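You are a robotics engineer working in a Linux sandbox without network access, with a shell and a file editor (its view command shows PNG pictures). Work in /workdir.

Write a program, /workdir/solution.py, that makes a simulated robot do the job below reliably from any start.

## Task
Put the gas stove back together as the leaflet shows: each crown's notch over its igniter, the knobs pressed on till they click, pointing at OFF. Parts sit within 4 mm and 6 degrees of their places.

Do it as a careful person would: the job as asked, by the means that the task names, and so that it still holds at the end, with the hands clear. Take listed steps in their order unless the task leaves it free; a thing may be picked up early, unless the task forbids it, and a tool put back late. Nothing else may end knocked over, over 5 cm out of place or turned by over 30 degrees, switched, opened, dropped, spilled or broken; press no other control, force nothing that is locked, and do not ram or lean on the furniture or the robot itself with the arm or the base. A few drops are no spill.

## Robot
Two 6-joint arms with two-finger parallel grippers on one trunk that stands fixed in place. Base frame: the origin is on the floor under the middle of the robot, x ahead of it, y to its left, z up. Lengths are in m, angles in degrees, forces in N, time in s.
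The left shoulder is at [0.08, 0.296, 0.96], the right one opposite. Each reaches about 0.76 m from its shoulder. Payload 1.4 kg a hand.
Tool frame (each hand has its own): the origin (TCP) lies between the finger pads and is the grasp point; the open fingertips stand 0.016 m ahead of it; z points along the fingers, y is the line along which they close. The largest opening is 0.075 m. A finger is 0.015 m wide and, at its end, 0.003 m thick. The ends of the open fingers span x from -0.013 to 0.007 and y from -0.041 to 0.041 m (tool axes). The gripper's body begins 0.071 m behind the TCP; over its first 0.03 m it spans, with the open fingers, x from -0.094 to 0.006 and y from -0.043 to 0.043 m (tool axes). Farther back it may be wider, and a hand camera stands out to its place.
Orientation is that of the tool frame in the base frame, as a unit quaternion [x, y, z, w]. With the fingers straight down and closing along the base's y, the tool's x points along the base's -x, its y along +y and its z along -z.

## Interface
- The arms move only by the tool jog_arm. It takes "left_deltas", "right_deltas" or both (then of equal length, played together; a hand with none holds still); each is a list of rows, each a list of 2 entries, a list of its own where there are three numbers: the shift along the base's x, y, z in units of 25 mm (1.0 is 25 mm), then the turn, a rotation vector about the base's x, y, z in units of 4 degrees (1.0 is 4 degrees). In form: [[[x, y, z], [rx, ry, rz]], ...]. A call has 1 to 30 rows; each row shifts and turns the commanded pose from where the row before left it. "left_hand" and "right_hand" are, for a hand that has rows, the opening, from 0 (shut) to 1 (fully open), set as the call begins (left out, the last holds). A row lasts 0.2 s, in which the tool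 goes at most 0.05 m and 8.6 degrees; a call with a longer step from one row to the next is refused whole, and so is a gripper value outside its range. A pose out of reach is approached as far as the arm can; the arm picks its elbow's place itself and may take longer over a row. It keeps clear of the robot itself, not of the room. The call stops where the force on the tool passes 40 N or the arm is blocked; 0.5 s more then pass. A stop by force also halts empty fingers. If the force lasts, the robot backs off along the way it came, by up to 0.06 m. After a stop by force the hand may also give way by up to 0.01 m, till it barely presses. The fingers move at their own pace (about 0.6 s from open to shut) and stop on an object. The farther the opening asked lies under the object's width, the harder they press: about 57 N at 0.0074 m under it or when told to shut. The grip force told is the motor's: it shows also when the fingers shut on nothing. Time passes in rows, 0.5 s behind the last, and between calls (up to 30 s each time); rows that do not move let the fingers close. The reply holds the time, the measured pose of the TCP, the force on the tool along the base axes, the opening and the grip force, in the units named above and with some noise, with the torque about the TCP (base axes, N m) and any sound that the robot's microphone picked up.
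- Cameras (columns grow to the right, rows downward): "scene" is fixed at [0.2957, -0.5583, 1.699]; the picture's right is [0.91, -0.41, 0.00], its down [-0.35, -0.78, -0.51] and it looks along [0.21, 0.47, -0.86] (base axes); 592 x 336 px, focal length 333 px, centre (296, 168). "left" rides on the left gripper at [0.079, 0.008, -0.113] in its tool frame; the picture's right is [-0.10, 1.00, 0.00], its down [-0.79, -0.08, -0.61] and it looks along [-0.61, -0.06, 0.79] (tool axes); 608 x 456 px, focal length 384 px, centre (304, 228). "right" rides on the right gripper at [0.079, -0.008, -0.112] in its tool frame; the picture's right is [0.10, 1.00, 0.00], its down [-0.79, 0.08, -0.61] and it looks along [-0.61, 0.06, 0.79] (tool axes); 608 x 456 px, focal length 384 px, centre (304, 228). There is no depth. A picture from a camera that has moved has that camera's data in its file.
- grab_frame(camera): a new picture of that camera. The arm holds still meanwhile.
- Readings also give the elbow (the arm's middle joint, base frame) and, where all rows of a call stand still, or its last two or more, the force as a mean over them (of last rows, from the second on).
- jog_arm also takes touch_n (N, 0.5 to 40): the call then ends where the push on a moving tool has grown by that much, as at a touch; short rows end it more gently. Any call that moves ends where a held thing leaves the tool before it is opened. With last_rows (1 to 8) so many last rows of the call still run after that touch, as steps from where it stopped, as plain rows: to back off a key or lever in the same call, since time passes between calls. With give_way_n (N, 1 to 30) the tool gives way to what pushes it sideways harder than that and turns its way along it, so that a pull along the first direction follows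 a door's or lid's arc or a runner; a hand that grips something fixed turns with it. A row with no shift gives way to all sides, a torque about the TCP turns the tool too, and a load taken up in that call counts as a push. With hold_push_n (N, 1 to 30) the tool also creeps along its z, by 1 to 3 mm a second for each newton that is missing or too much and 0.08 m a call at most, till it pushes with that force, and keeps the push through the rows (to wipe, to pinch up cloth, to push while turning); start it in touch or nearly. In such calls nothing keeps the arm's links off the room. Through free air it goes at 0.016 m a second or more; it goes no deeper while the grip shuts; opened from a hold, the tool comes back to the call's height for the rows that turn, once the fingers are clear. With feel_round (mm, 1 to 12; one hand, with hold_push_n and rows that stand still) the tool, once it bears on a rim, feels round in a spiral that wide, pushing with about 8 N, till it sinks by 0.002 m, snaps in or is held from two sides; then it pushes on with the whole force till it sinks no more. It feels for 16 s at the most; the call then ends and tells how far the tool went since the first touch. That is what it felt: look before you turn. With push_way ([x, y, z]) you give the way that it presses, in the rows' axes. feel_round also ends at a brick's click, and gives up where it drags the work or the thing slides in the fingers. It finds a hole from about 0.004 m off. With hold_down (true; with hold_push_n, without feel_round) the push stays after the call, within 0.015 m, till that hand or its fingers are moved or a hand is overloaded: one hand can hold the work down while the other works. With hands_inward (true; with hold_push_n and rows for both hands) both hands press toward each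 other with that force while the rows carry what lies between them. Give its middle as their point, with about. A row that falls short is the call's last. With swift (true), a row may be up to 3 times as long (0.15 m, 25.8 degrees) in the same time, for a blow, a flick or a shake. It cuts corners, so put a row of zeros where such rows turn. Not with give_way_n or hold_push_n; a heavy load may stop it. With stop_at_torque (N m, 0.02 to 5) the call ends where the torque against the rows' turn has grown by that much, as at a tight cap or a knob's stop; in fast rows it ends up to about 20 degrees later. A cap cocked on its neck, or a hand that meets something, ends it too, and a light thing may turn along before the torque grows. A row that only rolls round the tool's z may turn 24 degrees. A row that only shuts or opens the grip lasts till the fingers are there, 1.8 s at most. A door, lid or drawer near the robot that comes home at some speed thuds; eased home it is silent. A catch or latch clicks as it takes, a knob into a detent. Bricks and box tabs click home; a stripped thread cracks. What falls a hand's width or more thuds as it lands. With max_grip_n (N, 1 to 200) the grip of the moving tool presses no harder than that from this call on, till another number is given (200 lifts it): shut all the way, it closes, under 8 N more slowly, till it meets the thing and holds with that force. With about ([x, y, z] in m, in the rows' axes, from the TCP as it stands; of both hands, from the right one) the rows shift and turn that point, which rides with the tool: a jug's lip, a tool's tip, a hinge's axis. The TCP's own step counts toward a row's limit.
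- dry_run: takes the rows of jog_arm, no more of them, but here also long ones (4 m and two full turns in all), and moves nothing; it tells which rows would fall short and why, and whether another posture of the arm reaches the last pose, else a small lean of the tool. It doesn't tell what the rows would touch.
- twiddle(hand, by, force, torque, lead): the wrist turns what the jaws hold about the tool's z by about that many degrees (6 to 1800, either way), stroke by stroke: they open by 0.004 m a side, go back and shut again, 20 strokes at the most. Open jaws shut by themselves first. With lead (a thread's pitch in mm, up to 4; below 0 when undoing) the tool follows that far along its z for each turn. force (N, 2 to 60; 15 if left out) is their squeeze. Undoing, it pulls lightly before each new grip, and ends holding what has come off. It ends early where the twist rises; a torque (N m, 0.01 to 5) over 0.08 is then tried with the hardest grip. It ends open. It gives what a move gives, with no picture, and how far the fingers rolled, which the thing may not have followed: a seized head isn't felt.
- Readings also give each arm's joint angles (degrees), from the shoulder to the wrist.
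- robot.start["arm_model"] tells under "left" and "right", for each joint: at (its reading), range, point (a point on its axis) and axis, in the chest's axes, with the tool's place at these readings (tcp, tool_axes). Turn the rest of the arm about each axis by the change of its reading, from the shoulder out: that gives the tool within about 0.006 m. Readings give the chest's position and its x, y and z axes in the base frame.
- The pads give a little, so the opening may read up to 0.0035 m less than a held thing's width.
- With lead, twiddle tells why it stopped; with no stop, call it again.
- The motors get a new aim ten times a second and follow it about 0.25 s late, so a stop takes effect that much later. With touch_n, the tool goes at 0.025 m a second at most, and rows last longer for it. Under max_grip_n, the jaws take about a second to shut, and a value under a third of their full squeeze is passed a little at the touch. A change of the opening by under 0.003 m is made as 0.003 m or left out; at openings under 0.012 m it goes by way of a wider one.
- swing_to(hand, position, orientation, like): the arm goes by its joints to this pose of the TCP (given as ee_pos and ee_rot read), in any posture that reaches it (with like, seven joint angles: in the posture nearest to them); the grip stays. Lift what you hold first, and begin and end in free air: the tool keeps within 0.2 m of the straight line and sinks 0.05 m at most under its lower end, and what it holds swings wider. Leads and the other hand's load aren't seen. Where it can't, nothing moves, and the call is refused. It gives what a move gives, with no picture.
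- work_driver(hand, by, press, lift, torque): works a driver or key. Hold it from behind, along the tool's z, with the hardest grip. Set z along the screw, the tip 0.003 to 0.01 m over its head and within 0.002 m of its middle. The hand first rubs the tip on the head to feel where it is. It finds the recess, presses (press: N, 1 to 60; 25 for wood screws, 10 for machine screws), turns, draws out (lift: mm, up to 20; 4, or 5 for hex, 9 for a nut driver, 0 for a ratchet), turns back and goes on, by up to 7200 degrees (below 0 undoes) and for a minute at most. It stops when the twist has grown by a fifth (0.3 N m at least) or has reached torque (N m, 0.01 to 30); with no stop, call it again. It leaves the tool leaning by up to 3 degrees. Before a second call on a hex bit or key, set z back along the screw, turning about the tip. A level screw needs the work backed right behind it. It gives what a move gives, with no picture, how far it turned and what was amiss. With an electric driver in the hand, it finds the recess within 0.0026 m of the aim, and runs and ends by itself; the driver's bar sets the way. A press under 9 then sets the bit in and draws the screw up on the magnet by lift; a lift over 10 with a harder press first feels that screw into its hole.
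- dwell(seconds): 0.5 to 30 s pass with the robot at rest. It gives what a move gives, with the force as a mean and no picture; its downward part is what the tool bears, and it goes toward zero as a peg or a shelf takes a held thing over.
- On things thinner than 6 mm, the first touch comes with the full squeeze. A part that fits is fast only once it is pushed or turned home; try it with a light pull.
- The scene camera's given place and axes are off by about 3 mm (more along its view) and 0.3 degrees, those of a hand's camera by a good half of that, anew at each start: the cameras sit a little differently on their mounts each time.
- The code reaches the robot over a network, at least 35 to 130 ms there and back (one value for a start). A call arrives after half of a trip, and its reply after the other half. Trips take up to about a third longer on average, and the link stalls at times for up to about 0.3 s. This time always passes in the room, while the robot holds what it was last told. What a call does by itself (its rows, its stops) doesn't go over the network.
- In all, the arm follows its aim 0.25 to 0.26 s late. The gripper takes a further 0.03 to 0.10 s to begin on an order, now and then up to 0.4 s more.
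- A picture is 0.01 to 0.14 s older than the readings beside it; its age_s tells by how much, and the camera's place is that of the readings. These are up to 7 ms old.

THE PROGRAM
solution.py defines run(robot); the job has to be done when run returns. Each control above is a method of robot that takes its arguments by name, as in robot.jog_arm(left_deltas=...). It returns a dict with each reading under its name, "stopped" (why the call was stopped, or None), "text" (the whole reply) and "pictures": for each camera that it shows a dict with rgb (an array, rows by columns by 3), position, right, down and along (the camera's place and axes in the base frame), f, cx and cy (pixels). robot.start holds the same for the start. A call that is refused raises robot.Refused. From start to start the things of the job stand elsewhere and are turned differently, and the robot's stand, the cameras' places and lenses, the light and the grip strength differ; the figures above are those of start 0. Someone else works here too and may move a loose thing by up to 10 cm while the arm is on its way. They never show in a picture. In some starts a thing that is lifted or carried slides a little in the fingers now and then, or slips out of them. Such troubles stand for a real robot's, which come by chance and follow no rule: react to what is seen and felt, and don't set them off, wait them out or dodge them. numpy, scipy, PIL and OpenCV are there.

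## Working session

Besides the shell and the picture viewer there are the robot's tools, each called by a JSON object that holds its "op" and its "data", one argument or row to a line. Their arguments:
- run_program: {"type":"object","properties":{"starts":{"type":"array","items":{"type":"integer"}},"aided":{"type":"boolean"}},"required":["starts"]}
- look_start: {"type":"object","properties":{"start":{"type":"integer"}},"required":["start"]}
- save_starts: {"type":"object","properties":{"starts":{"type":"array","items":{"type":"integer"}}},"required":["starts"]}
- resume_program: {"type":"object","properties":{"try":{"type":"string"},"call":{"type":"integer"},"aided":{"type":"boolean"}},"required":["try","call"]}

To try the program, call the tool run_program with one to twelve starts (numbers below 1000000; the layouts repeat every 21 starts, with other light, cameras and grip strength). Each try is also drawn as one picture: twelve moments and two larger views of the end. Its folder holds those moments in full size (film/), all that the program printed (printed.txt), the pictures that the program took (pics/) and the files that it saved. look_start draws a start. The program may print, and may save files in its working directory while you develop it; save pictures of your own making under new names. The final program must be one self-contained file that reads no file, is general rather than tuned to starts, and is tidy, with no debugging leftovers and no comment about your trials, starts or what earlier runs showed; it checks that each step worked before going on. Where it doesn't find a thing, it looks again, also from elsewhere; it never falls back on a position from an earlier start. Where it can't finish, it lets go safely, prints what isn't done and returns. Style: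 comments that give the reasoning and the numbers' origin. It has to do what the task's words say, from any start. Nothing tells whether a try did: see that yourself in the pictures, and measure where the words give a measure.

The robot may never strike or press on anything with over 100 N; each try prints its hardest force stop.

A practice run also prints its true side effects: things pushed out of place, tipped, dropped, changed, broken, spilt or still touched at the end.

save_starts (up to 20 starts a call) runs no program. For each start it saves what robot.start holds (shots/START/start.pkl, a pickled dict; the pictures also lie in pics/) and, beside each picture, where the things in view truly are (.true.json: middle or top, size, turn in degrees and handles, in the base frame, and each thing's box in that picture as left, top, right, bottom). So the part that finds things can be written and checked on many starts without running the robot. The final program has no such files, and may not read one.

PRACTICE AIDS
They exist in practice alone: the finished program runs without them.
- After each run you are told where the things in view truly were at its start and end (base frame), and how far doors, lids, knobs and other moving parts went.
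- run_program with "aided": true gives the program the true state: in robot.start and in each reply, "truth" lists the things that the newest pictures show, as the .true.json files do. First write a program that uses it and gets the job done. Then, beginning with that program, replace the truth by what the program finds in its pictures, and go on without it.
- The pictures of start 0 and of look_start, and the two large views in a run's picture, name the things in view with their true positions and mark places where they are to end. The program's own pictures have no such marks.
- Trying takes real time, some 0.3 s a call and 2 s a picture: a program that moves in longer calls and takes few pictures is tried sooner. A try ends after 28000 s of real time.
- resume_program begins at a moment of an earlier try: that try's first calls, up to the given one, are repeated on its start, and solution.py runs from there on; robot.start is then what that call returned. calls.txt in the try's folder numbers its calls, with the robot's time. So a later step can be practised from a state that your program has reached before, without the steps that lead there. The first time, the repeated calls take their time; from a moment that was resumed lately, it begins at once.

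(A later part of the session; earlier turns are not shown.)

```bash
cd /workdir; cat src/d_arm.py src/e_world.py
```

```text
# ---------------------------------------------------------------- arms

# Link lengths and the forearm's crank (degrees), read off robot.start["arm_model"].
HIP, UPPER_ARM, FOREARM, WRIST, CRANK = 0.02, 0.264, 0.2523, 0.074, 13.8
WRIST_TO_TCP = shift(0.0445, 0, 0.1663)
OPEN = 75 * MM
# Swivel, shoulder, elbow, pitch, side, roll: a few degrees inside what the robot will do.
LOWEST = np.array([-120, -88, 34, -83, -85, -117])
HIGHEST = np.array([120, 118, 172, 83, 85, 117])
STIFFNESS = np.array([70, 70, 70, 8.7, 8.7, 8.7])  # N m per radian, from force against command
PLAY = 7 * MM  # how far friction alone lets a command run ahead of the hand


def hand_pose(position, heading, lean):
    """Fingers down, closing square to the heading, then leaning toward the heading."""
    return shift(*position) @ turn(Z, heading) @ turn(Y, 180 - np.asarray(lean))


class Arm:
    # The gap between read and true pose: an offset for each joint (degrees), a share of its
    # travel, sag of shoulder and elbow, and a twist of the tool. These are their spreads.
    ERROR_SPREAD = np.r_[0.7, 0.7, 0.7, 3, 3, 3, [0.01] * 6, 1.5, 1.5, spread(2.5, 0.3)]

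    def __init__(self, robot, name):
        self.robot, self.name = robot, name
        self.side = 1 if name == "left" else -1
        start = robot.start
        self.base = np.array(start["chest position"]) + [*start["arm_model"][name]["point"][0][:2], 0]
        self.clicks, self.load, self.held = 0, None, None  # held: the load's pose in the hand
        self.note(start)
        self.given_mount = self.mount = inv(self.reading) @ camera_pose(start["pictures"][name])
        self.errors = np.zeros(len(self.ERROR_SPREAD))
        self.mount_share = 0.6

    def note(self, reply):
        self.reply = reply
        self.reading = pose(Rotation.from_quat(reply[self.name + "_ee_rot"]), reply[self.name + "_ee_pos"])
        self.gap, self.force = reply[self.name + "_finger_gap"], np.array(reply[self.name + "_force"])
        self.clicks += any(word in str(reply.get("heard")) for word in ("snap", "click"))

    def forward(self, q):
        q = np.moveaxis(q, -1, 0)
        return (shift(*self.base) @ turn(Z, q[0]) @ shift(HIP) @ turn(Y, q[1]) @ shift(z=UPPER_ARM)
                @ turn(Y, q[2] - CRANK) @ shift(z=FOREARM) @ turn(Y, q[3] + CRANK) @ shift(z=WRIST)
                @ turn(X, q[4]) @ turn(Z, q[5]) @ WRIST_TO_TCP)

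    def joints(self, T):
        """Joint angles for a pose, elbow up; out of reach gives a straight elbow."""
        wrist = (T @ inv(WRIST_TO_TCP))[..., :3, 3] - self.base
        swivel = np.degrees(np.arctan2(wrist[..., Y], wrist[..., X]))
        R = turn(Z, -swivel) @ T
        pitch = np.arctan2(R[..., 0, 2], -R[..., 2, 2])
        out = np.hypot(wrist[..., X], wrist[..., Y]) - HIP - WRIST * np.sin(pitch)
        up = wrist[..., Z] + WRIST * np.cos(pitch)
        bend = np.arccos(np.clip((out ** 2 + up ** 2 - UPPER_ARM ** 2 - FOREARM ** 2) / (2 * UPPER_ARM * FOREARM), -1, 1))
        shoulder = np.degrees(np.arctan2(out, up) - np.arctan2(FOREARM * np.sin(bend), UPPER_ARM + FOREARM * np.cos(bend)))
        elbow = np.degrees(bend) + CRANK
        return np.stack([swivel, shoulder, elbow, 180 - np.degrees(pitch) - shoulder - elbow,
                         np.degrees(np.arcsin(np.clip(-R[..., 1, 2], -1, 1))),
                         np.degrees(np.arctan2(R[..., 1, 0], R[..., 1, 1]))], -1)

    def true(self, reading, errors=None):
        """Where the hand truly is when it reads so."""
        e = self.errors if errors is None else errors
        q = self.joints(reading)
        fixed = q + e[:6] + e[6:12] * (q - [0, 45, 85, 20, 0, 0])
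        lever = FOREARM * np.sin(np.radians(q[..., 1] + q[..., 2] - CRANK))
        fixed[..., 1] += e[12] * (lever + UPPER_ARM * np.sin(np.radians(q[..., 1])) - 0.4)
        fixed[..., 2] += e[13] * (lever - 0.2)
        return self.forward(fixed) @ inv(self.forward(q)) @ reading @ from_twist(e[14:])

    def reading_for(self, T):
        """What must be read for the hand to be truly at T."""
        reading = T
        for _ in range(4):
            reading = reading @ inv(self.true(reading)) @ T
        return reading

    @property
    def pose(self):
        return self.true(self.reading)

    def slack(self, T):
        """Degrees to the nearest joint limit at the true pose T; below 0 it is out of reach."""
        q = self.joints(self.reading_for(T))
        return np.minimum(q - LOWEST, HIGHEST - q).min(-1)

    def azimuth(self, point):
        return np.degrees(np.arctan2(point[Y] - self.base[Y], point[X] - self.base[X]))

    def raised(self, T, height):
        """The pose T lifted to that height, and drawn in toward the shoulder as far as that takes."""
        inward = unit(self.base[:2] - T[:2, 3]) * np.arange(0, 0.2, 0.005)[:, None]
        tried = shift(*inward.T, max(0, height - T[Z, 3])) @ T
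        return tried[np.minimum(self.slack(tried), min(2, self.slack(T))).argmax()]

    def leg(self, here, there, straight, pace=1.0):
        """Readings from one true pose to another, along a line or by the joints, easing in and out."""
        here, there = self.reading_for(here), self.reading_for(there)
        step = to_twist(inv(here) @ there)
        first, last = self.joints(here), self.joints(there)

        def path(count):
            shares = (1 - np.cos(np.linspace(0, np.pi, count + 1))) / 2
            if straight:
                return np.array([here @ from_twist(share * step) for share in shares])
            return self.forward(first + shares[:, None] * (last - first))

        # A row may go 50 mm and 8.6 degrees; pace 1 stays a fifth under that.
        fine = path(20)
        rates = to_twist(inv(fine[:-1]) @ fine[1:])
        need = 20 * max(norm(rates[:, :3], axis=1).max() / 0.04, np.degrees(norm(rates[:, 3:], axis=1).max()) / 7)
        return path(int(np.ceil(need / pace)) + 1)

    def glide(self, here, there):
        """Readings from one to another close by, in rows of at most 12 mm or 3 degrees."""
        step = to_twist(inv(here) @ there)
        return [here @ from_twist(share * step) for share in np.linspace(0, 1, 3 + int(norm(step / spread(12, 3))))]

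    def play(self, path, opening=None, rest=1, **options):
        """Shifts and turns the command as from each of these readings to the next."""
        path = np.array(path)
        rows = np.zeros((len(path) - 1 + rest, 2, 3))
        if len(path) > 1:
            turns = Rotation.from_matrix(path[1:, :3, :3] @ path[:-1, :3, :3].transpose(0, 2, 1))
            rows[:len(turns)] = np.stack([np.diff(path[:, :3, 3], axis=0) / 0.025, turns.as_rotvec(degrees=True) / 4], 1)
        if opening is not None:
            options[self.name + "_hand"] = float(np.clip(opening / OPEN, 0, 1))
        for first in range(0, len(rows), 30):
            self.note(self.robot.jog_arm(**{self.name + "_deltas": rows[first:first + 30].tolist()}, **options))
            if self.reply["stopped"] or any("out of reach" in key for key in self.reply):
                return False
        return True

    def go(self, T, straight=True, pace=1.0, **options):
        return self.play(self.leg(self.pose, T, straight, pace), **options)

    def set_fingers(self, opening):
        return self.play([self.reading], opening, rest=4)

    def winding(self, newtons):
        """The change of command that makes the soft joints push straight down so much harder.

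        A command that merely lay lower would also push outward, by three quarters as much.
        Also returns how far the hand gives for a newton: some 5 mm.
        """
        q = self.joints(self.reading)
        lever = (self.forward(q + np.degrees(1e-4) * np.eye(6)) - self.forward(q))[:, Z, 3] / 1e-4
        wound = self.forward(q - np.degrees(lever / STIFFNESS) * newtons)
        return wound @ inv(self.forward(q)), (lever ** 2 / STIFFNESS).sum()

    def bear(self, newtons):
        """Takes up a weight, or gives it off, so that the hand does not swing when it changes hands."""
        return self.play(self.glide(self.reading, self.winding(-newtons)[0] @ self.reading), rest=0)

    def rise(self, height):
        return self.go(shift(z=height) @ self.pose, pace=0.3)

    def lower(self, T, force=1.0):
        """Comes down on the true pose T, or on what is in the way; returns how far above T it ends.

        The steps shrink, as friction would swallow one that goes back up, and each corrects
        sideways. Where the hand stays behind, it pushes with up to that force, then eases off.
        """
        aim = command = self.reading
        lead = polishes = 0
        for _ in range(40):
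            here = self.pose
            above = here[Z, 3] - T[Z, 3]
            miss = to_twist(inv(here) @ shift(z=above) @ T)
            push = max(0, lead - PLAY) / self.winding(0)[1]
            aim = shift(z=self.reading[Z, 3] - aim[Z, 3]) @ aim
            if push > force:
                break
            if above > 0.7 * MM:
                step = np.clip(max(0.4 * above, 0.3 * lead), 1.2 * MM, 12 * MM)
            elif norm(miss[:3]) > 0.7 * MM and polishes < 4 and not push:
                step, polishes = 0, polishes + 1
            else:
                break
            if not push:
                aim = aim @ from_twist(0.7 * miss)  # the whole miss would swing to and fro
            previous, command = command, self.winding(push)[0] @ shift(z=-min(lead, PLAY) - step) @ aim
            if not self.play(self.glide(previous, command), rest=2):
                return self.pose[Z, 3] - T[Z, 3]
            lead += step - (here[Z, 3] - self.pose[Z, 3])
        if push:
            self.play(self.glide(command, aim), rest=2)
        return self.pose[Z, 3] - T[Z, 3]

    def press(self, newtons):
        """Pushes straight down by the robot's own force control, and stays so."""
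        return self.play([self.reading], rest=20, hold_push_n=newtons, push_way=[0, 0, -1])

    def look(self):
        return View(self.robot.grab_frame(camera=self.name)["pictures"][self.name], self)

    def check_mount(self, view):
        """Corrects the camera's place on the hand by where the open fingers show in its picture."""
        view.unmask(fingers_too=True)
        fit = Fit(view, Fingers(view.gap), inv(self.given_mount), spread(1.7, 0.2), (16, 10, 6, 3, 2))
        if fit.share > self.mount_share:
            self.mount, self.mount_share = inv(fit.T), fit.share
        view.unmask()


# ---------------------------------------------------------------- the stove as a calibration target

class Sighting:
    """The stove's pose in a hand's camera, and how much it says about the hand's pose."""

    def __init__(self, view, fit):
        self.arm, self.reading, self.T = view.arm, view.reading, fit.T
        carry = adjoint(self.arm.mount @ fit.T)
        # Beyond the picture's own doubt, the arm's model leaves about 0.6 mm and 0.15 degrees.
        doubt = carry @ inv(fit.info + np.diag(spread(50, 10) ** -2)) @ carry.T + np.diag(spread(0.6, 0.15) ** 2)
        self.whiten = inv(np.linalg.cholesky(doubt))


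def calibrate(arms, sightings, stove):
    """Fits the arms' errors and the level stove's pose to all sightings; returns that pose."""
    count = len(Arm.ERROR_SPREAD)
    groups = []
    for k, arm in enumerate(arms):
        own = [s for s in sightings if s.arm is arm]
        if own:
            groups.append((arm, slice(4 + k * count, 4 + (k + 1) * count), np.array([s.reading for s in own]),
                           inv(arm.mount @ np.array([s.T for s in own])), np.array([s.whiten for s in own])))

    def residuals(x):
        terms = [x[4:]]
        for arm, part, readings, hands, whiten in groups:
            miss = to_twist(inv(arm.true(readings, x[part] * Arm.ERROR_SPREAD)) @ level(*x[:4]) @ hands)
            miss = (whiten @ miss[..., None])[..., 0]
            # A sighting that is far out counts the less for it.
            terms.append((miss / (1 + (miss ** 2).sum(1, keepdims=True) / 25) ** 0.25).ravel())
        return np.concatenate(terms)

    guess = np.concatenate([stove[:3, 3], [yaw_of(stove)]] + [arm.errors / Arm.ERROR_SPREAD for arm in arms])
    x = least_squares(residuals, guess, x_scale="jac", ftol=1e-4, max_nfev=15).x
    for arm, part, *_ in groups:
        arm.errors = x[part] * Arm.ERROR_SPREAD
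    return level(*x[:4])


def search_stove(view, yaws):
    """Tries the stove at many places in front of the robot; returns the best fit or None."""
    slider, back = Slider(view, 60), inv(view.camera)
    tried = [slider.best(STOVE, back @ level(x, y, z, yaw), (-3, 3))
             for x in (0.5, 0.57, 0.64, 0.71) for y in (-0.2, -0.07, 0.06, 0.19) for z in (0.77, 0.82) for yaw in yaws]
    tried.sort(key=lambda entry: -entry[0])
    fits = [Fit(view, STOVE, T, spread(40, 8), (16, 12, 8, 5, 3, 2)) for _, T in tried[:12]]
    best = max(fits, key=lambda fit: fit.share ** 2 * fit.seen)
    return best if best.share > 0.6 and best.seen > 150 else None
```

```bash
cd /workdir; cat src/f_plan.py
```

```text
# ---------------------------------------------------------------- planning

LEANS = np.array([0, 10, 20, 25, 30, 35, 40, 45, 50])  # far places are reached only with leaning fingers
HOVER = 25 * MM  # over a grip; the fingertips then pass 10 mm over any part
REGRIP = 6  # what setting a part down on the way counts for, against the terms of effort()


class Part:
    """A part and its pose; merit says how well it was seen, clarity how well its mark was."""

    def __init__(self, kind, T, merit=1.0, clarity=np.inf):
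        self.kind, self.T, self.merit, self.clarity = kind, T, merit, clarity

    def apart(self, other):
        return norm(self.T[:2, 3] - other.T[:2, 3])


def hand_points(arm, gap):
    """Points all over the underside of a hand (tool axes): fingers, body, camera and its bar."""
    def along(outline):
        return np.vstack([np.linspace(a, b, 2 + int(norm(b - a) / (8 * MM)))[1:] for a, b in zip(outline, np.roll(outline, 1, 0))])

    finger = along(FINGER + [0, gap / 2, 0])
    body = along(np.array([(7, 45, -70), (7, -45, -70), (-94, -45, -70), (-94, 45, -70)]) * MM)[::2]
    camera = apply(arm.mount, [np.array([x, y, z]) * MM for x in (-18, -6, 6, 18) for y, z in ((-18, 3), (-18, -11), (-18, -25), (0, 3))])
    return np.vstack([finger, finger * [1, -1, 1], body, camera, np.linspace((0, 0, -0.11), arm.mount[:3, 3], 6)])


def part_points(kind):
    """Points on the underside of a part."""
    if kind is SUPPORT:
        return np.vstack([line((*a, 0), (*b, 0), 12, 0, -0.08) for a, b in rectangle(*[-kind.outer, kind.outer] * 2)])[:, :3]
    return np.vstack([ring(*s[:4], 16, 0)[:, :3] for s in kind.bodies if len(s) == 5])


class Room:
    """How high things stand, cell by cell: the trunk, the stove, the leaflet behind it, the parts."""
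    CELL, ORIGIN, SHAPE = 2 * MM, np.array([0, -0.9]), (900, 550)
    MARGINS = np.array([2, 4, 8, 14]) * MM
    TRUNK, LEAFLET = solids((-200, 130, -340, 340, 0, 1000)), solids((-230, 230, 130, 350, 0, 300))

    def __init__(self, stove, parts):
        # Fingertips go near the table on purpose, so it counts as 10 mm lower than it is.
        height = np.full(self.SHAPE, stove[Z, 3] - STOVE.height - 10 * MM, np.float32)
        things = [(self.TRUNK, np.eye(4)), (STOVE.body + STOVE.cups + STOVE.igniters + STOVE.spindles + self.LEAFLET, stove)]
        hulls = [apply(T, corners(s)) for bodies, T in things + [(p.kind.bodies, p.T) for p in parts] for s in bodies]
        for hull in sorted(hulls, key=lambda hull: hull[:, Z].max()):
            cv2.fillConvexPoly(height, cv2.convexHull(self.cells(hull)), float(hull[:, Z].max()))
        widths = 2 * (self.MARGINS / self.CELL).round().astype(int) + 1
        self.layers = [cv2.dilate(height, cv2.getStructuringElement(cv2.MORPH_ELLIPSE, (w, w))) for w in widths]

    def cells(self, points):
        return np.clip(((points[..., :2] - self.ORIGIN) / self.CELL).round(), 0, np.array(self.SHAPE[::-1]) - 1).astype(np.int32)

    def clearance(self, poses, points):
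        """How far the points, riding with each pose, stay from everything; 14 mm at the most."""
        placed = points @ np.swapaxes(poses[..., :3, :3], -1, -2) + poses[..., None, :3, 3]
        cells = self.cells(placed)
        return np.max([np.minimum(margin, (placed[..., Z] - layer[cells[..., 1], cells[..., 0]]).min(-1))
                       for margin, layer in zip(self.MARGINS, self.layers)], 0)


def route(arm, room, there, points, pace):
    """The lowest way up, across and down to a pose that keeps the points clear of the room."""
    here, tried = arm.pose, []
    wanted = min(room.clearance(np.array([here, there]), points).min(), 12 * MM)
    # It ends going down by 12 mm or more, which takes up the joints' friction for the steps after it.
    for height in min(here[Z, 3], there[Z, 3]) + np.arange(12, 250, 15) * MM:
        up, over = arm.raised(here, height), arm.raised(there, height)
        legs = [(here, up, True), (up, over, False), (over, there, True)]
        rising, across, falling = (room.clearance(arm.true(arm.leg(*leg, 0.15)), points).min() for leg in legs)
        tried.append((min(rising - wanted, falling - wanted, across - 12 * MM), legs))
        if tried[-1][0] > -0.1 * MM:
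            break
    legs = max(tried, key=lambda entry: round(entry[0], 4))[1]
    return np.vstack([arm.leg(*leg, pace)[min(k, 1):] for k, leg in enumerate(legs)])


def vantage(arm, point, distance, aside=0, least_lean=-5):
    """The steepest pose in reach that shows the point in the clear, 24 degrees off the fingers' line."""
    looking = hand_pose(point, arm.azimuth(point) + aside, np.arange(least_lean, 60, 5))
    tried = looking @ shift(distance * 0.407 - 0.079, 0, 0.1125 - distance * 0.914)
    reached = arm.slack(tried) > 2
    return tried[reached.argmax()] if reached.any() else None


def opening_for(kind):
    return min(OPEN, kind.width + 18 * MM)


def grips_of(kind):
    """The hand's poses on a part, for every 10 degrees of heading and every lean.

    A leaning fingertip's lowest corner lies 6.5 mm beside the TCP and 16 mm ahead of it.
    """
    way, lean = np.meshgrid(np.arange(0, 360, 10), LEANS, indexing="ij")
    return (turn(Z, way) @ shift(-kind.tip[0], 0, kind.tip[1]) @ turn(Y, 180 - lean)
            @ shift(-6.5 * MM * np.minimum(1, lean / 25), 0, -16 * MM))


def effort(arm, room, hands, points):
    """How awkward these poses are: near joint limits or other things, leaning, or rolled far."""
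    slack = np.minimum(arm.slack(hands), arm.slack(shift(z=HOVER + 10 * MM) @ hands))
    clear = room.clearance(hands, points)
    cost = 12 / np.maximum(slack, 1) + 15 * MM / np.maximum(clear, MM) + LEANS / 25 + (arm.joints(hands)[..., 5] / 90) ** 2
    return np.where((slack > 1) & (clear > 3 * MM), cost, np.inf)


def plan(arms, room, part, goal, spots):
    """The best next move of a part toward its goal: cost, arm, grip, where to, and whether that is the goal.

    Where no one grip serves both ends, the part is set down at one of the spots, turned as
    suits the next grip, which may be the other arm's.
    """
    kind = part.kind
    grips, ways = grips_of(kind), np.array(kind.ways) // 10
    spots = [spot for spot in spots if room.clearance(spot, np.vstack(
        [ring(0, 0, share * kind.radius, 0, 40, 0)[:, :3] for share in (0.3, 0.7, 1)])) > 7 * MM]
    here, there = [], []
    for arm in arms:
        points = hand_points(arm, opening_for(kind))
        # Round a seat there is room for the fingertips, though less than elsewhere is asked for.
        upper = points[points[:, Z] < -15 * MM]
        on_stove = part.T[Z, 3] > goal[Z, 3] - STOVE.height / 2
        here.append(effort(arm, room, part.T @ grips[ways], upper if on_stove else points))
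        there.append([effort(arm, room, goal @ grips, upper)] + [effort(arm, room, spot @ grips, points) for spot in spots])
    # Axes: place, the part's turn there, arm, way, lean.
    there = np.array(there)[:, :, (np.arange(36)[:, None] + ways) % 36].transpose(1, 2, 0, 3, 4)
    left_over = np.full(there.shape[:2] + (1, 1, 1), np.inf)
    left_over[0, ::kind.period // 10] = 0
    for _ in range(2):
        onward = (there + left_over).min((0, 1))
        left_over[1:] = REGRIP + (there[1:] + onward).min((2, 3, 4), keepdims=True)
    total = np.array(here) + there + left_over
    place, turns, arm, way, lean = np.unravel_index(total.argmin(), total.shape)
    return total.min(), arms[arm], grips[ways[way], lean], ([goal] + spots)[place] @ turn(Z, 10 * turns), place == 0
```

```bash
cd /workdir; cat src/g_job.py
```

```text
# ---------------------------------------------------------------- the job

class GiveUp(Exception):
    """A step that cannot be done; the text says which."""


class Upset(Exception):
    """A move that went otherwise than planned, after which the step is begun anew."""


def upright(T, height):
    return level(*T[:2, 3], height, yaw_of(T))


class Job:
    # Views of the stove for calibration: a point on it (x toward the arm's own side, y), the
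    # hand's heading beside the arm's, the least lean and the distance. They use every joint.
    CALIBRATION = [((0.05, -0.03), 0, 20, 0.33), ((0.1, -0.04), 45, 10, 0.27), ((0.1, -0.04), -45, 10, 0.27),
                   ((0, -0.02), 0, 42, 0.24), ((0.135, -0.05), 0, 15, 0.2), ((0.17, -0.07), 90, 0, 0.25)]
    # Points on the table whose pictures cover all that one arm can reach round the stove.
    SURVEY = [(0.07, -0.2), (0.27, -0.2), (0.46, -0.13), (0.34, -0.03), (0.37, 0.1)]

    def __init__(self, robot):
        self.arms = [Arm(robot, "right"), Arm(robot, "left")]
        self.stove, self.loose, self.seated, self.spots = None, [], {}, []
        self.parked = []

    @property
    def table(self):
        return self.stove[Z, 3] - STOVE.height

    def room(self, without=None):
        return Room(self.stove, [part for part in self.loose + list(self.seated.values()) if part is not without])

    def seat(self, kind, column):
        """Where a part belongs; a cap follows its crown, which has some play in the burner."""
        seat = self.stove @ shift(STOVE.columns[column], *kind.seat)
        if kind in CAPS:
            seat[:2, 3] = self.seated[CROWNS[column], column].T[:2, 3]
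        return seat

    # ------------------------------------------------------------ moving

    def park(self, arm):
        if arm not in self.parked:
            aside = hand_pose((0.26, 0.45 * arm.side, 0.98), 30 * arm.side, 0)
            if self.stove is None:
                arm.go(aside, straight=False)
            else:
                arm.play(route(arm, self.room(), aside, hand_points(arm, arm.gap), 1))
            self.parked.append(arm)

    def travel(self, arm, T, opening=None):
        """Takes a hand, and the part it holds, to T; the other arm gets out of the way first."""
        self.park(self.arms[arm is self.arms[0]])
        self.parked = [other for other in self.parked if other is not arm]
        points = hand_points(arm, max(arm.gap, opening or 0))
        if arm.load:
            points = np.vstack([points, apply(arm.held, part_points(arm.load.kind))])
        return arm.play(route(arm, self.room(arm.load), T, points, 0.6 if arm.load else 1), opening)

    def look_at(self, point, distance, aside=0, least_lean=-5, arms=None):
        """A picture of the point by the arm that sees it best, or None if neither can get there."""
        poses = [(arm, vantage(arm, point, distance, -arm.side * aside, least_lean)) for arm in arms or self.arms]
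        poses = [(arm, T) for arm, T in poses if T is not None]
        if poses:
            arm, T = min(poses, key=lambda pair: norm(point - pair[0].base) + 0.1 * (pair[0] in self.parked))
            self.travel(arm, T, OPEN)
            return arm.look()

    # ------------------------------------------------------------ seeing

    def find_stove(self):
        """Finds the stove from above, then calibrates both arms on it."""
        for tries, (y, heading, lean) in enumerate([(-0.16, 12, 25), (0.16, -12, 25), (-0.2, 35, 20), (0.2, -35, 20)]):
            arm, other = self.arms[tries % 2], self.arms[1 - tries % 2]
            self.park(other)
            self.parked = [other]
            arm.go(hand_pose((0.4, y, 0.99), heading, lean), straight=False)
            view = arm.look()
            arm.check_mount(view)
            # It faces the robot, give or take 15 degrees.
            fit = search_stove(view, (-104, -97, -90, -83, -76))
            if fit:
                break
        else:
            raise GiveUp("the stove was not found")
        sightings = [Sighting(view, fit)]
        self.stove = calibrate(self.arms, sightings, view.camera @ fit.T)
        for arm in (arm, other):
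            for (x, y), aside, lean, distance in self.CALIBRATION:
                view = self.look_at(apply(self.stove, (-arm.side * x, y, 0)), distance, aside, lean, [arm])
                if view:
                    arm.check_mount(view)
                    fit = self.fit_stove_widely(view)
                    if fit.share > 0.6:
                        sightings.append(Sighting(view, fit))
                        self.stove = calibrate(self.arms, sightings, self.stove)
            if sum(s.arm is arm for s in sightings) < 2:
                raise GiveUp(f"the {arm.name} hand's camera does not show the stove")
            self.survey([arm])

    def fit_stove_widely(self, view):
        """The stove's fit where the hand may be up to 9 degrees off what it reads."""
        T = inv(view.camera) @ self.stove
        fits = [Fit(view, STOVE, T, spread(4, 1), (10, 5, 3, 2)),
                Fit(view, STOVE, Slider(view, 60).best(STOVE, T, (-6, -3, 0, 3, 6))[1], spread(20, 5), (10, 5, 3, 2))]
        return max(fits, key=lambda fit: fit.share)

    def stove_in(self, view, load=None):
        """The stove's pose by this picture, which takes out what the calibration leaves here; or None."""
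        back, hand = inv(view.camera), view.arm.true(view.reading)
        for part in list(self.seated.values()) + [load] * (load is not None):
            view.cover_solids(part.kind.bodies, back @ part.T)
        fits = [Fit(view, STOVE, back @ self.stove, spread(2, 0.5), reaches, axes=inv(hand) @ self.stove)
                for reaches in ((8, 4, 2.5, 2), (18, 12, 8, 4, 2.5, 2))]
        view.unmask()
        fit = max(fits, key=lambda fit: fit.share)
        return view.camera @ fit.T if fit.share > 0.45 and fit.seen > 30 else None

    def survey(self, arms, aside=0, wider=1.0):
        for arm in arms:
            for x, y in self.SURVEY:
                point = apply(self.stove, (-arm.side * x * wider, y * wider, -STOVE.height))
                view = self.look_at(point, 0.35, aside, arms=[arm])
                if view:
                    self.notice(view)

    def notice(self, view):
        """Searches a picture for parts on the table and brings the list of loose parts up to date."""
        back, found = inv(view.camera), []
        view.cover_solids(STOVE.body + Room.LEAFLET, back @ self.stove)
        overhead = Overhead(view, self.table)
        for kind in KINDS:
            for T in overhead.candidates(kind) + [part.T for part in self.loose if part.kind is kind]:
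                fit = fit_standing(view, kind, T)
                # A part fits with 0.8 or more; wood grain, shadows and other sizes stay under 0.65.
                if fit.share > 0.69 and fit.in_view > 0.7:
                    merit = fit.share * fit.in_view - 0.5 * norm(fit.T[:3, 3])
                    found.append(Part(kind, upright(view.camera @ fit.T, self.table), merit, fit.clarity))
        for old in self.loose:
            T = back @ old.T
            plain = T[Z, 3] > 0.1 and norm(T[:3, 3]) < 0.4 and view.clear(view.project(apply(T, part_points(old.kind)))).all()
            if plain and not any(old.apart(new) < 15 * MM for new in found):
                old.merit = 0  # moved, or just in glare: it stays an obstacle until it shows up elsewhere
        view.unmask()
        kept = []
        for part in sorted(found + self.loose, key=lambda part: -part.merit - 0.1 * (part in found)):
            same = [other for other in kept if other.apart(part) < 0.6 * (other.kind.radius + part.kind.radius)]
            if not same:
                kept.append(part)
            elif same[0].kind is part.kind and same[0].clarity < min(part.clarity, 0.4):
                same[0].T, same[0].clarity = level(*same[0].T[:3, 3], yaw_of(part.T)), part.clarity
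        self.loose = [part for k, part in enumerate(kept)
                      if part.merit or sum(other.kind is part.kind for other in kept[:k]) < self.wanting(part.kind)]
        return [part for part in self.loose if part in found]

    def wanting(self, kind):
        return (3 if kind in (SUPPORT, KNOB) else 1) - sum(part.kind is kind for part in self.seated.values())

    def inspect(self, part):
        """Looks at a part from nearby, from other sides if need be; returns it as it stands now, or None."""
        best = None
        for aside, distance in ((0, 0.22), (50, 0.22), (-50, 0.22), (0, 0.33)):
            view = self.look_at(part.T[:3, 3], distance, aside)
            seen = [new for new in self.notice(view) if new.kind is part.kind] if view else []
            if seen:
                part = best = min(seen, key=part.apart)
                if part.kind.mark is None or part.clarity > 0.4:
                    break
        return best

    def plan(self, part, goal):
        """Parts may be set down in front of the stove, or wherever one has stood."""
        row = [self.stove @ shift(x, -0.19) for x in np.arange(-0.35, 0.36, 0.05)]
        spots = [level(*T[:2, 3], self.table, yaw_of(self.stove)) for T in row + self.spots + [part.T]]
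        return plan(self.arms, self.room(part), part, goal, spots)

    def choose(self, kind, goal):
        """The loose part of this kind that is easiest to bring to the goal, freshly seen."""
        for aside, wider in ((0, 1), (40, 1.15), (-40, 0.9), (None, None)):
            known = [part for part in self.loose if part.kind is kind and part.merit]
            for part in sorted(known, key=lambda part: self.plan(part, goal)[0]) if len(known) > 1 else known:
                part = self.inspect(part)
                if part:
                    return part
            if aside is None:
                raise GiveUp(f"no {kind.name} was found")
            self.survey(sorted(self.arms, key=lambda arm: arm in self.parked), aside, wider)

    def refit(self, view, part, sigma, guesses=(), axes=np.eye(4)):
        """Updates a part's pose from a close picture, if it is about there or at one of the guesses."""
        slider, fits = Slider(view, 30), []
        for T in [inv(view.camera) @ T for T in (part.T, *guesses)]:
            fits += [Fit(view, part.kind, T, sigma, (6, 4, 2.5, 2), start, axes) for start in (T, slider.best(part.kind, T)[1])]
        fit = max(fits, key=lambda fit: fit.share)
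        # Against the light, glare and shadow can swallow two thirds of a cap's outline.
        found = fit.share > (0.3 if part.kind in CAPS else 0.42)
        if found:
            part.T = view.camera @ fit.T
        return fit.share if found else 0

    def check(self, part, seat):
        """Looks at a part that was let go on the stove; returns whether it sits as it should."""
        kind = part.kind
        for aside in (0, 35, -35):
            view = self.look_at(seat[:3, 3], 0.13 + 1.5 * kind.radius, aside)
            stove = self.stove_in(view, part) if view else None
            if stove is None:
                continue
            if kind is SUPPORT:
                for other in self.seated.values():
                    view.cover_solids(other.kind.bodies, inv(view.camera) @ other.T, 3)
            part.T = stove @ inv(self.stove) @ part.T
            seated = stove @ inv(self.stove) @ level(*part.T[:2, 3], seat[Z, 3], yaw_of(part.T))
            found = self.refit(view, part, spread(2, (2, 2, 4)), [seated])
            part.T = self.stove @ inv(stove) @ part.T
            if found:
                off = inv(seat) @ part.T
                turned = 0 if kind in CAPS else wrap(yaw_of(off), kind.period)
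                # The task allows 4 mm and 6 degrees; the rest is kept for the error of this measure.
                return norm(off[:3, 3]) < 3 * MM and tilt_of(off) < (1.8 if kind is SUPPORT else 3.5) and abs(turned) < 4
        return False

    # ------------------------------------------------------------ handling

    def pick(self, arm, part, grip):
        """Grips a part and lifts it clear."""
        kind = part.kind
        self.travel(arm, shift(z=HOVER) @ part.T @ grip, opening_for(kind))
        if not self.refit(arm.look(), part, spread((3.5, 3.5, 3), (0.5, 0.5, 3))):
            raise Upset("is not where it was")
        arm.lower(shift(z=2 * MM) @ part.T @ grip)
        if not self.refit(arm.look(), part, spread(1, (0.5, 0.5, 1.5))):
            raise Upset("does not show between the fingers")
        if not -4 * MM < arm.lower(part.T @ grip) < 2 * MM:
            raise Upset("could not be reached")
        held = inv(arm.pose) @ part.T
        held[Y, 3] = 0
        arm.set_fingers(0)
        # The pads give by up to 3.5 mm.
        if not -4 * MM < arm.gap - kind.width < 2.5 * MM:
            raise Upset("was not gripped")
        arm.load, arm.held = part, held
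        self.spots.append(part.T)
        if arm.bear(kind.weight):
            arm.rise(HOVER + 5 * MM)
        self.sight_load(arm)

    def let_go(self, arm, kind):
        if arm.load:
            arm.bear(-kind.weight)
        arm.load = None
        arm.set_fingers(max(arm.gap, opening_for(kind)))
        arm.rise(HOVER + 12 * MM)

    def sight_load(self, arm):
        """Takes a picture and finds the part in the hand, where it may have slid or swung."""
        part, view = arm.load, arm.look()
        part.T = arm.pose @ arm.held
        if arm.gap < part.kind.width - 4 * MM:
            arm.load = None
            raise Upset("slipped out")
        if self.refit(view, part, spread((1, 0.7, 1), (1.5, 3, 1.5)), axes=arm.held) < 0.6:
            swung = [arm.pose @ turn(Y, degrees) @ arm.held for degrees in (-30, -20, -10, 10, 20, 30)]
            if not self.refit(view, part, spread((4, 0.7, 4), (1.5, 6, 1.5)), swung, arm.held):
                raise Upset("does not show in the hand")
        arm.held = inv(arm.pose) @ part.T
        return view

    def set_down(self, arm, spot):
        """Sets the load on the table, to be taken anew."""
        part = arm.load
        self.travel(arm, shift(z=HOVER) @ spot @ inv(arm.held))
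        self.sight_load(arm)
        # The table's height is known to a few millimetres, so go on till it bears the part.
        arm.lower(shift(z=-12 * MM) @ spot @ inv(arm.held))
        part.T = upright(arm.pose @ arm.held, self.table)
        self.let_go(arm, part.kind)

    def aim(self, arm, seat):
        """The seat's pose by a new picture of the load and the stove."""
        stove = self.stove_in(self.sight_load(arm), arm.load)
        return seat if stove is None else stove @ inv(self.stove) @ seat

    def insert(self, arm, seat):
        """Brings the load over its seat, aims by the picture and lowers it in; a knob has to click."""
        part, kind, clicks = arm.load, arm.load.kind, arm.clicks
        # One camera tells distance worst, so a miss is most likely along its line of sight.
        for ahead, aside in ((0, 0), (-2, 0), (2, 0), (0, 2), (0, -2), (-4, 0), (4, 0)):
            self.travel(arm, shift(z=kind.entry + 18 * MM) @ seat @ inv(arm.held))
            heading = turn(Z, yaw_of(arm.pose @ turn(Y, 180)))
            nudge = shift(*apply(heading, (ahead * MM, aside * MM, 0)))
            for height in (9 * MM, 4 * MM):
                goal = self.aim(arm, seat)
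                arm.lower(shift(z=kind.entry + height) @ nudge @ goal @ inv(arm.held))
            arm.lower(shift(z=-5 * MM) @ nudge @ goal @ inv(arm.held), force=5 if kind is KNOB else 2)
            goal = self.aim(arm, seat)
            if part.T[Z, 3] - goal[Z, 3] < 0.7 * kind.entry:
                break
        else:
            raise Upset("does not go in")
        part.T = seat @ inv(goal) @ part.T
        if kind is KNOB:
            # A push fit takes 5 to 25 N.
            for newtons in (14, 20, 25, 30):
                if arm.clicks == clicks:
                    arm.press(newtons)
            for _ in range(4):
                if arm.force[Z] > 4:
                    arm.press(1)
        self.let_go(arm, kind)
        return kind is not KNOB or arm.clicks > clicks

    def mount(self, kind, column):
        seat, part = self.seat(kind, column), None
        for _ in range(8):
            part = part or self.choose(kind, seat)
            cost, arm, grip, target, final = self.plan(part, seat)
            if not np.isfinite(cost):
                raise GiveUp(f"the {kind.name} is out of reach")
            try:
                self.pick(arm, part, grip)
                if not final:
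                    self.set_down(arm, target)
                    part = None
                    continue
                home = self.insert(arm, target)
                if self.check(part, seat) and home:
                    self.loose.remove(part)
                    self.seated[kind, column] = part
                    return
            except Upset as reason:
                print(f"The {kind.name} {reason}.")
                if arm.load:
                    raise GiveUp("held")
                self.let_go(arm, kind)
                part = None
        raise GiveUp(f"the {kind.name} could not be put in place")


def run(robot):
    job = Job(robot)
    try:
        job.find_stove()
        # The leaflet's order. The middle comes last, as either arm can serve it.
        for kinds in (CROWNS, CAPS, [SUPPORT] * 3, [KNOB] * 3):
            for column in (0, 2, 1):
                job.mount(kinds[column], column)
    except GiveUp as reason:
        print("Not done:", reason)
    for arm in job.arms:
        job.park(arm)
```

```bash
cd /workdir; cat dev/trace.py dev/tail.py; cat dev/lib.py; cat dev/ov2.py; cat dev/u17.py; cat dev/p1.py; ls runs | tail -30; nproc
```

```text
# ---- dev trace
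_TXT=[]
def say(*a):
    _TXT.append('[%d] '%(len(LOG.log)-1)+' '.join(str(x) for x in a))
def _f(T): return '(%.1f %.1f %.1f | %.1f %.1f %.1f)'%(*(T[:3,3]*1000),*np.degrees(to_twist(T)[3:]))
def _wrap(cls,name,after=None,before=None):
    f=getattr(cls,name)
    def g(*a,**k):
        b=before(*a,**k) if before else None
        r=f(*a,**k)
        if after: after(r,b,*a,**k)
        return r
    setattr(cls,name,g)
def _state(job):
    LOG.notes.append(('cal',job.stove,{A.name:(A.errors.copy(),A.mount) for A in job.arms},len(LOG.log)-1))
_wrap(Job,'find_stove',lambda r,b,job:(_state(job),say('stove',_f(job.stove),[(p.kind.name[:9],round(p.merit,2)) for p in job.loose],len(job.loose))))
_wrap(Job,'mount',None,lambda job,kind,column:say('== mount',kind.name,column))
def _pick_b(job,arm,part,grip): say('pick',arm.name,'lean %.0f'%np.degrees(np.arccos(-grip[2,2])),_f(part.T),'clarity %.2f'%part.clarity,'q',arm.joints(part.T@grip).round())
_wrap(Job,'pick',lambda r,b,job,arm,part,grip:say('picked',_f(grip@arm.held),'gap',arm.gap),_pick_b)
_LASTFIT=[]
_wrap(Fit,'__init__',lambda r,b,f,view,model,T,*a,**k:(_LASTFIT.append(f),_LASTFIT.__delitem__(slice(0,-12))))
_wrap(Arm,'look',lambda v,b,arm:setattr(v,'i',len(LOG.log)-1))
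def _refit(r,T0,job,view,part,*a,**k):
    sh=r or max(f.share for f in _LASTFIT[-2:]); say('  refit',bool(r),'%.2f'%sh,_f(inv(T0)@part.T)); LOG.notes.append(('fit',view.i,part.kind.name,inv(view.camera)@T0,inv(view.camera)@part.T,sh))
_wrap(Job,'refit',_refit,lambda job,view,part,*a,**k:part.T)
def _sin(r,b,job,view,load=None):
    f=max(_LASTFIT[-2:],key=lambda f:f.share); P=job.stove if load is None else level(*load.T[:3,3],yaw_of(job.stove))
    say('  stove %.2f %d'%(f.share,f.seen),None if r is None else _f(inv(P)@r@inv(job.stove)@P)); LOG.notes.append(('fit',view.i,'stove',inv(view.camera)@job.stove,f.T,f.share))
_wrap(Job,'stove_in',_sin)
def _low(r,b,arm,T,**k):
    P=shift(*T[:3,3]); say('  lower %.1f'%(r*1000),'calls',len(LOG.log)-1-b,_f(inv(P)@arm.pose@inv(T)@P),'F',arm.force)
_wrap(Arm,'lower',_low,lambda *a,**k:len(LOG.log)-1)
def _play(r,b,arm,*a,**k):
    if not r: say('  !! play',arm.reply['stopped'],[k for k in arm.reply if 'reach' in k])
    if 'heard' in arm.reply: say('  heard',arm.reply['heard'],'F',arm.force)
_wrap(Arm,'play',_play)
_wrap(Job,'check',lambda r,b,job,part,seat:say('check',part.kind.name,r,_f(inv(seat)@part.T),'aimed',_f(inv(seat)@b)),lambda job,part,seat:part.T)
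def _aim(r,b,job,arm,seat):
    H=turn(Z,yaw_of(arm.pose@turn(Y,180))); P=shift(*r[:3,3])@H; say('  aim: part off',_f(inv(P)@arm.load.T@inv(r)@P))
_wrap(Job,'aim',_aim)
_wrap(Job,'insert',None,lambda job,arm,seat:say('insert q',arm.joints(seat@inv(arm.held)).round()))
_wrap(Job,'set_down',None,lambda job,arm,spot:say('set down',_f(spot)))
_wrap(Arm,'press',lambda r,b,arm,n:say('  press',n,'F',arm.force,_f(inv(shift(*b[:3,3]))@arm.pose@inv(b)@shift(*b[:3,3]))),lambda arm,n:arm.pose)
_wrap(Arm,'rise',lambda r,b,arm,n:say('  rise',_f(inv(shift(*b[:3,3]))@arm.pose@inv(b)@shift(*b[:3,3]))),lambda arm,n:arm.pose)
_run0=run
def run(robot):
    try: _run0(robot)
    finally: open('trace.txt','w').write('\n'.join(_TXT)+'\n')


# ---- dev harness
import pickle as _pk, traceback as _tb
class _Log:
    def __init__(s,r): s._r=r; s.start=r.start; s.Refused=r.Refused; s.log=[('start',{},s._thin(r.start))]; s.notes=[]; s.truth=r.start.get('truth')
    def _thin(s,r):
        r=dict(r)
        if r.get('pictures'): r['pictures']={c:{k:v for k,v in p.items() if k!='rgb'} for c,p in r['pictures'].items()}
        return r
    def __getattr__(s,n):
        def f(**k):
            r=getattr(s._r,n)(**k); s.log.append((n,k,s._thin(r))); s.truth=r.get('truth',s.truth); return r
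        return f
_run=run
def run(robot):
    global LOG
    LOG=_Log(robot)
    try: _run(LOG)
    except Exception: print(_tb.format_exc())
    finally:
        _pk.dump(LOG.log,open('log.pkl','wb')); _pk.dump(LOG.notes,open('notes.pkl','wb'))
import glob,pickle,json,sys,os,time
_src=''.join(open(f).read() for f in sorted(glob.glob('/workdir/src/[a-y]_*.py')))
exec(compile(_src,'all.py','exec'))
np.set_printoptions(linewidth=200,suppress=True)
sys.path.insert(0,'/workdir/dev')
from sheet import sheet
class Fake:
    def __init__(s,start): s.start=start
def load(run):
    run=glob.glob(f'/workdir/runs/{run}*')[0]
    L=pickle.load(open(run+'/log.pkl','rb'))
    files=sorted(glob.glob(run+'/pics/*.png'),key=lambda f:int(os.path.basename(f).split('_')[0])); it=iter([f for f in files if not os.path.basename(f).startswith('000_')])
    for i,(n,a,r) in enumerate(L):
        for c,p in (r.get('pictures') or {}).items():
            if 'rgb' not in p: p['file']=next(it,None) if i else f'{run}/pics/000_{c}.png'
    return L
def pic(p):
    if 'rgb' in p: return p
    return dict(p,rgb=cv2.imread(p['file'])[:,:,::-1])
def views(run):
    L=load(run); st=dict(L[0][2]); st['pictures']={c:pic(p) for c,p in st['pictures'].items()}
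    rb=Fake(st); arms={h:Arm(rb,h) for h in('left','right')}; out=[]
    for i,(n,a,r) in enumerate(L):
        if 'left_ee_pos' in r:
            for A in arms.values(): A.note(r)
        if n=='grab_frame' and a['camera']!='scene':
            h=a['camera']; v=View(pic(r['pictures'][h]),arms[h]); v.i=i; v.truth=r.get('truth'); out.append(v)
    return L,arms,out
def draw(v,fits,mask=False,gamma=1):
    im=(255*(v.rgb[:,:,::-1]/255)**gamma).astype(np.uint8).copy()
    if mask: im[v.mask>0]=im[v.mask>0]//2+np.uint8([60,0,0])
    for r in fits:
        if r is None or not r.seen: continue
        for p,g in zip(v.project(apply(r.T,r.points)),r.good): cv2.circle(im,tuple((p*16).round().astype(int).tolist()),12,(0,255,0) if g else (0,0,255),-1,cv2.LINE_AA,4)
    return im
def zoom(v,r,size=360,gamma=0.6,pad=1.25,label=None,T=None,model=None):
    if T is None and not r.seen: return np.zeros((size,size,3),np.uint8)
    if T is None: T,P,good=r.T,r.points,r.good
    else: P=model.edges(inv(T)[:3,3])[:,:3]; good=np.ones(len(P),bool)
    uv=v.project(apply(T,P)); c=(uv.min(0)+uv.max(0))/2; w=np.ptp(uv,axis=0).max()*pad+6; k=size/w
    M=np.array([[-k,0,size/2+k*c[0]],[0,-k,size/2+k*c[1]]])
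    im=cv2.warpAffine((255*(v.rgb[:,:,::-1]/255)**gamma).astype(np.uint8),M,(size,size),flags=cv2.INTER_CUBIC)
    for p,g in zip(uv@M[:,:2].T+M[:,2],good): cv2.circle(im,tuple((p*16).round().astype(int).tolist()),18,(0,255,0) if g else (0,0,255),-1,cv2.LINE_AA,4)
    if label: cv2.putText(im,label,(4,16),0,0.5,(0,255,255),1)
    return im
def grid(ims,cols,out='/workdir/dev/s.png'):
    ims=list(ims)
    while len(ims)%cols: ims.append(np.zeros_like(ims[0]))
    cv2.imwrite(out,np.vstack([np.hstack(ims[i:i+cols]) for i in range(0,len(ims),cols)]))
def true_stove(truth):
    t=[t for t in truth if t['name']=='gas stove'][0]
    return level(*t['centre'][:2],0.796,t['yaw'])@shift(y=-0.0125)
def all_truth(s):
    th=[]
    for c in ['scene','left','right']:
        for t in json.load(open(f'/workdir/shots/{s%21}/pics/000_{c}.true.json'))['things']:
            if not any(t['centre']==u['centre'] for u in th): th.append(t)
    return th
def kind_of(name):
    if 'support' in name: return SUPPORT
    if 'knob' in name: return KNOB
    for k in KINDS:
        if k.name==name.replace(' burner',''): return k
def true_part(t): return level(*t['centre'][:2],t['foot_top_z'][0],t['yaw'])
def track(L,A):
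    """(index, commanded pose, read pose) for each jog of this arm"""
    A.note(L[0][2]); C=A.reading.copy(); out=[]
    for i,(n,a,r) in enumerate(L):
        if n=='jog_arm' and A.name+'_deltas' in a:
            for d,w in a[A.name+'_deltas']:
                C=pose(Rotation.from_rotvec(np.array(w)*4,degrees=True)*Rotation.from_matrix(C[:3,:3]),C[:3,3]+np.array(d)*0.025)
            A.note(r); out.append((i,C,A.reading))
    return out
def refine(items,D,keys,rounds=4,reaches=(6,4,2.5,2),prior=3.0):
    """items: (view, model, T0, sigma); refines the dims D[keys] (mm)"""
    D0=dict(D)
    for it in range(rounds):
        H=np.eye(len(keys))/prior**2; g=np.array([D0[k]-D[k] for k in keys])/prior**2; F=[]
        for v,m,T0,sig in items:
            f=Fit(v,m,T0,sig,reaches); F.append(f)
            if f.share<0.45: continue
            def res(T):
                E=m.edges(inv(T)[:3,3]); uv,n=v.trace(T,E)
                d=norm(f.points[:,None]-E[None,:,:3],axis=2)*1000+3*(1-np.abs(f.normals@n.T)); j=d.argmin(1)
                return ((f.targets-uv[j])*n[j]).sum(1)*np.sign((f.normals*n[j]).sum(1))
            r=res(f.T); Jp=np.array([(r-res(f.T@from_twist(e*h)))/h for e,h in zip(np.eye(6),[2e-5]*3+[2e-4]*3)]).T; Jd=[]
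            for k in keys:
                D[k]+=0.02; Jd.append((r-res(f.T))/0.02); D[k]-=0.02
            Jd=np.array(Jd).T; w=f.weight*(np.abs(Jd).max(1)<8)*(np.abs(Jp[:,:3]).max(1)<8000)*(np.abs(Jp[:,3:]).max(1)<800)
            W=np.diag(sig**-2.); A=Jp.T@(Jp*w[:,None])+W; B=Jp.T@(Jd*w[:,None]); gp=Jp.T@(w*r)+W@to_twist(inv(f.T)@T0)
            H+=Jd.T@(Jd*w[:,None])-B.T@np.linalg.solve(A,B); g+=Jd.T@(w*r)-B.T@np.linalg.solve(A,gp)
        d=np.linalg.solve(H,g)
        for k,x in zip(keys,d): D[k]+=float(np.clip(x,-1.5,1.5))
    print({k:round(D[k],2) for k in keys},'sd',np.sqrt(np.diag(inv(H))).round(2),'share',np.round(np.percentile([f.share for f in F],[0,10,50,90]),2))
    return F
def survey(run,s):
    L,arms,V=views(run); N=pickle.load(open(glob.glob(f'/workdir/runs/{run}*')[0]+'/notes.pkl','rb'))
    _,S,E,M=[n for n in N if n[0]=='cal'][-1]
    for A,e,m in zip(arms.values(),E,M): A.errors=e; A.mount=m
    W=S@inv(true_stove(all_truth(s))); TR=[(kind_of(t['name']),W@true_part(t)) for t in all_truth(s) if kind_of(t['name'])]
    idx=[n[1] for n in N if n[0]=='survey']; V=[v for v in V if v.i in idx]
    for v in V: v.unmask()
    return arms,S,TR,V
def model_of(n): return STOVE if n=='stove' else [k for k in KINDS if k.name==n][0]
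def job_views(run):
    L,arms,V=views(run); N=pickle.load(open(glob.glob(f'/workdir/runs/{run}*')[0]+'/notes.pkl','rb'))
    c=[n for n in N if n[0]=='cal'][-1]
    for h,(e,m) in c[2].items(): arms[h].errors=e; arms[h].mount=m
    for v in V: v.unmask(); v.fits=[(model_of(n[2]),)+n[3:] for n in N if n[0]=='fit' and n[1]==v.i]
    return L,arms,{v.i:v for v in V},c[1],N
def overlay(v,fits=None,scale=1,crop=None,gamma=0.7,r=14):
    im=(255*(v.rgb[:,:,::-1]/255)**gamma).astype(np.uint8); x0,y0,x1,y1=crop or (0,0,608,456)
    im=cv2.resize(im[y0:y1,x0:x1],None,fx=scale,fy=scale,interpolation=cv2.INTER_CUBIC if scale>1 else cv2.INTER_AREA)
    for m,T0,T,sh in (v.fits if fits is None else fits):
        P=apply(T,m.edges(inv(T)[:3,3])[:,:3]); P=P[P[:,2]>.01]; uv=v.project(P); uv=uv[v.clear(uv)]
        for p in (uv-[x0,y0]+.5)*scale-.5: cv2.circle(im,tuple((p*16).round().astype(int).tolist()),r,(255,0,0) if m is STOVE else (0,0,255),-1,cv2.LINE_AA,4)
    cv2.putText(im,str(v.i),(4,16),0,0.55,(0,255,0),2)
    return im
def scatter(sets,size=300,title=''):
    im=np.full((size,size,3),255,np.uint8); P=np.vstack([p for p in sets if len(p)]); lo,hi=P.min(0),P.max(0); hi=hi+1e-9
    f=lambda p:(int(20+(p[0]-lo[0])/(hi[0]-lo[0])*(size-30)),int(size-20-(p[1]-lo[1])/(hi[1]-lo[1])*(size-40)))
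    cv2.line(im,f((lo[0],0)),f((hi[0],0)),(200,200,200)); cv2.line(im,f((0,lo[1])),f((0,hi[1])),(200,200,200))
    for p,c in zip(sets,[(200,120,0),(0,0,220),(0,150,0),(0,0,0),(200,0,200)]):
        for x in p: cv2.circle(im,f(x),2,c,-1)
    cv2.putText(im,'%s x %.2f..%.2f y %.2f..%.2f'%(title,lo[0],hi[0],lo[1],hi[1]),(2,12),0,.38,(0,0,0)); return im
def jac(A,q):
    T=A.forward(q); D=A.forward(q+np.eye(6)*0.01)
    return np.c_[(D[:,:3,3]-T[:3,3]),Rotation.from_matrix(D[:,:3,:3]@T[:3,:3].T).as_rotvec()].T/np.radians(0.01)
class Dims(dict):
    """dict view (mm) on attributes: key -> list of (obj, attr) that move together"""
    def __init__(s,m): s.m=m; dict.__init__(s,{k:getattr(*v[0])*1000 for k,v in m.items()})
    def __setitem__(s,k,x):
        d=(x-s[k])/1000; dict.__setitem__(s,k,x)
        for o,a in s.m[k]: setattr(o,a,getattr(o,a)+d)
exec(open('/workdir/dev/lib.py').read())
# ov2.py cols scale crop RUN:id,id ...
cols=int(sys.argv[1]); scale=float(sys.argv[2]); crop=None if sys.argv[3]=='-' else tuple(map(int,sys.argv[3].split(','))); ims=[]
for a in sys.argv[4:]:
    run,ids=a.split(':'); L,arms,V,S,N=job_views(run)
    for i in ids.split(','):
        i=min(V,key=lambda k:abs(k-int(i)-.1)); ims.append(overlay(V[i],scale=scale,crop=crop))
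grid(ims,cols)
exec(open('/workdir/dev/lib.py').read())
run=sys.argv[1]; h=sys.argv[2]; lo,hi=map(int,sys.argv[3].split('-'))
L=load(run); st=dict(L[0][2]); st['pictures']={c:pic(p) for c,p in st['pictures'].items()}
A=Arm(Fake(st),h); prev=None; ref=None
def f(v,n=1): return ' '.join('%*.*f'%(5,n,x) for x in v)
for i,C,R in track(L,A):
    q=A.joints(R); c=A.joints(C)
    if lo<=i<=hi and prev is not None:
        if ref is None: ref=R[:3,3]; H=turn(Z,A.azimuth(ref))[:3,:3]
        r=L[i][2]
        print(i,'n%d'%len(L[i][1][h+'_deltas']),'dt%.1f'%(r['t']-prev[2]),'C',f((C[:3,3]-ref)@H*1000),'R',f((R[:3,3]-ref)@H*1000),'| lag',f(c-q,2),'| F',f(np.array(r[h+'_force'])@H), r['stopped'] or '')
    prev=q,c,L[i][2]['t']
exec(open('/workdir/dev/lib.py').read())
def spots_for(S,former):
    z=-STOVE.height
    return [S@shift(x,y,z) for x in np.arange(-0.35,0.36,0.05) for y in (-0.19,)]+[level(*T[:2,3],S[2,3]+z,yaw_of(S)) for T in former]
for s in map(int,sys.argv[1:]):
    st=pickle.load(open(f'shots/{s}/start.pkl','rb')); arms=[Arm(Fake(st),h) for h in('right','left')]
    S=true_stove(all_truth(s)); S[2,3]=0.797; loose=[Part(kind_of(t['name']),true_part(t)) for t in all_truth(s) if kind_of(t['name'])]; seated=[]; out=[]
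    former=[p.T for p in loose]; t0=time.time()
    for kinds in (CROWNS,CAPS,[SUPPORT]*3,[KNOB]*3):
        for c in (0,2,1):
            k=kinds[c]; goal=S@shift(STOVE.columns[c],*k.seat); txt=''
            for it in range(4):
                res=[(plan(arms,Room(S,[q for q in loose+seated if q is not p]),p,goal,spots_for(S,former)),p) for p in loose if p.kind is k]
                (cost,A,g,T,fin),p=min(res,key=lambda r:r[0][0])
                lean=np.degrees(np.arccos(-g[2,2]))
                if not np.isfinite(cost): txt+='FAIL'; break
                txt+='%s%.0f'%(A.name[0],lean)+('/%.0f'%cost if it==0 else ''); p.T=T
                if fin: break
                txt+='>'
            loose.remove(p); seated.append(p); out.append(txt)
    print(s,' '.join(out),'%.0fs'%(time.time()-t0),flush=True)
004_start0
005_start0
006_start0
006_start1
006_start8
007_start0
007_start1
007_start8
008_start0
008_start1
008_start8
009_start11
009_start14
009_start17
009_start2
009_start3
009_start5
010_start17
010_start4
011_start18
012_start18
013_start17
013_start4
013_start6
013_start9
014_start10
014_start12
014_start6
014_start7
015_start7
2
```

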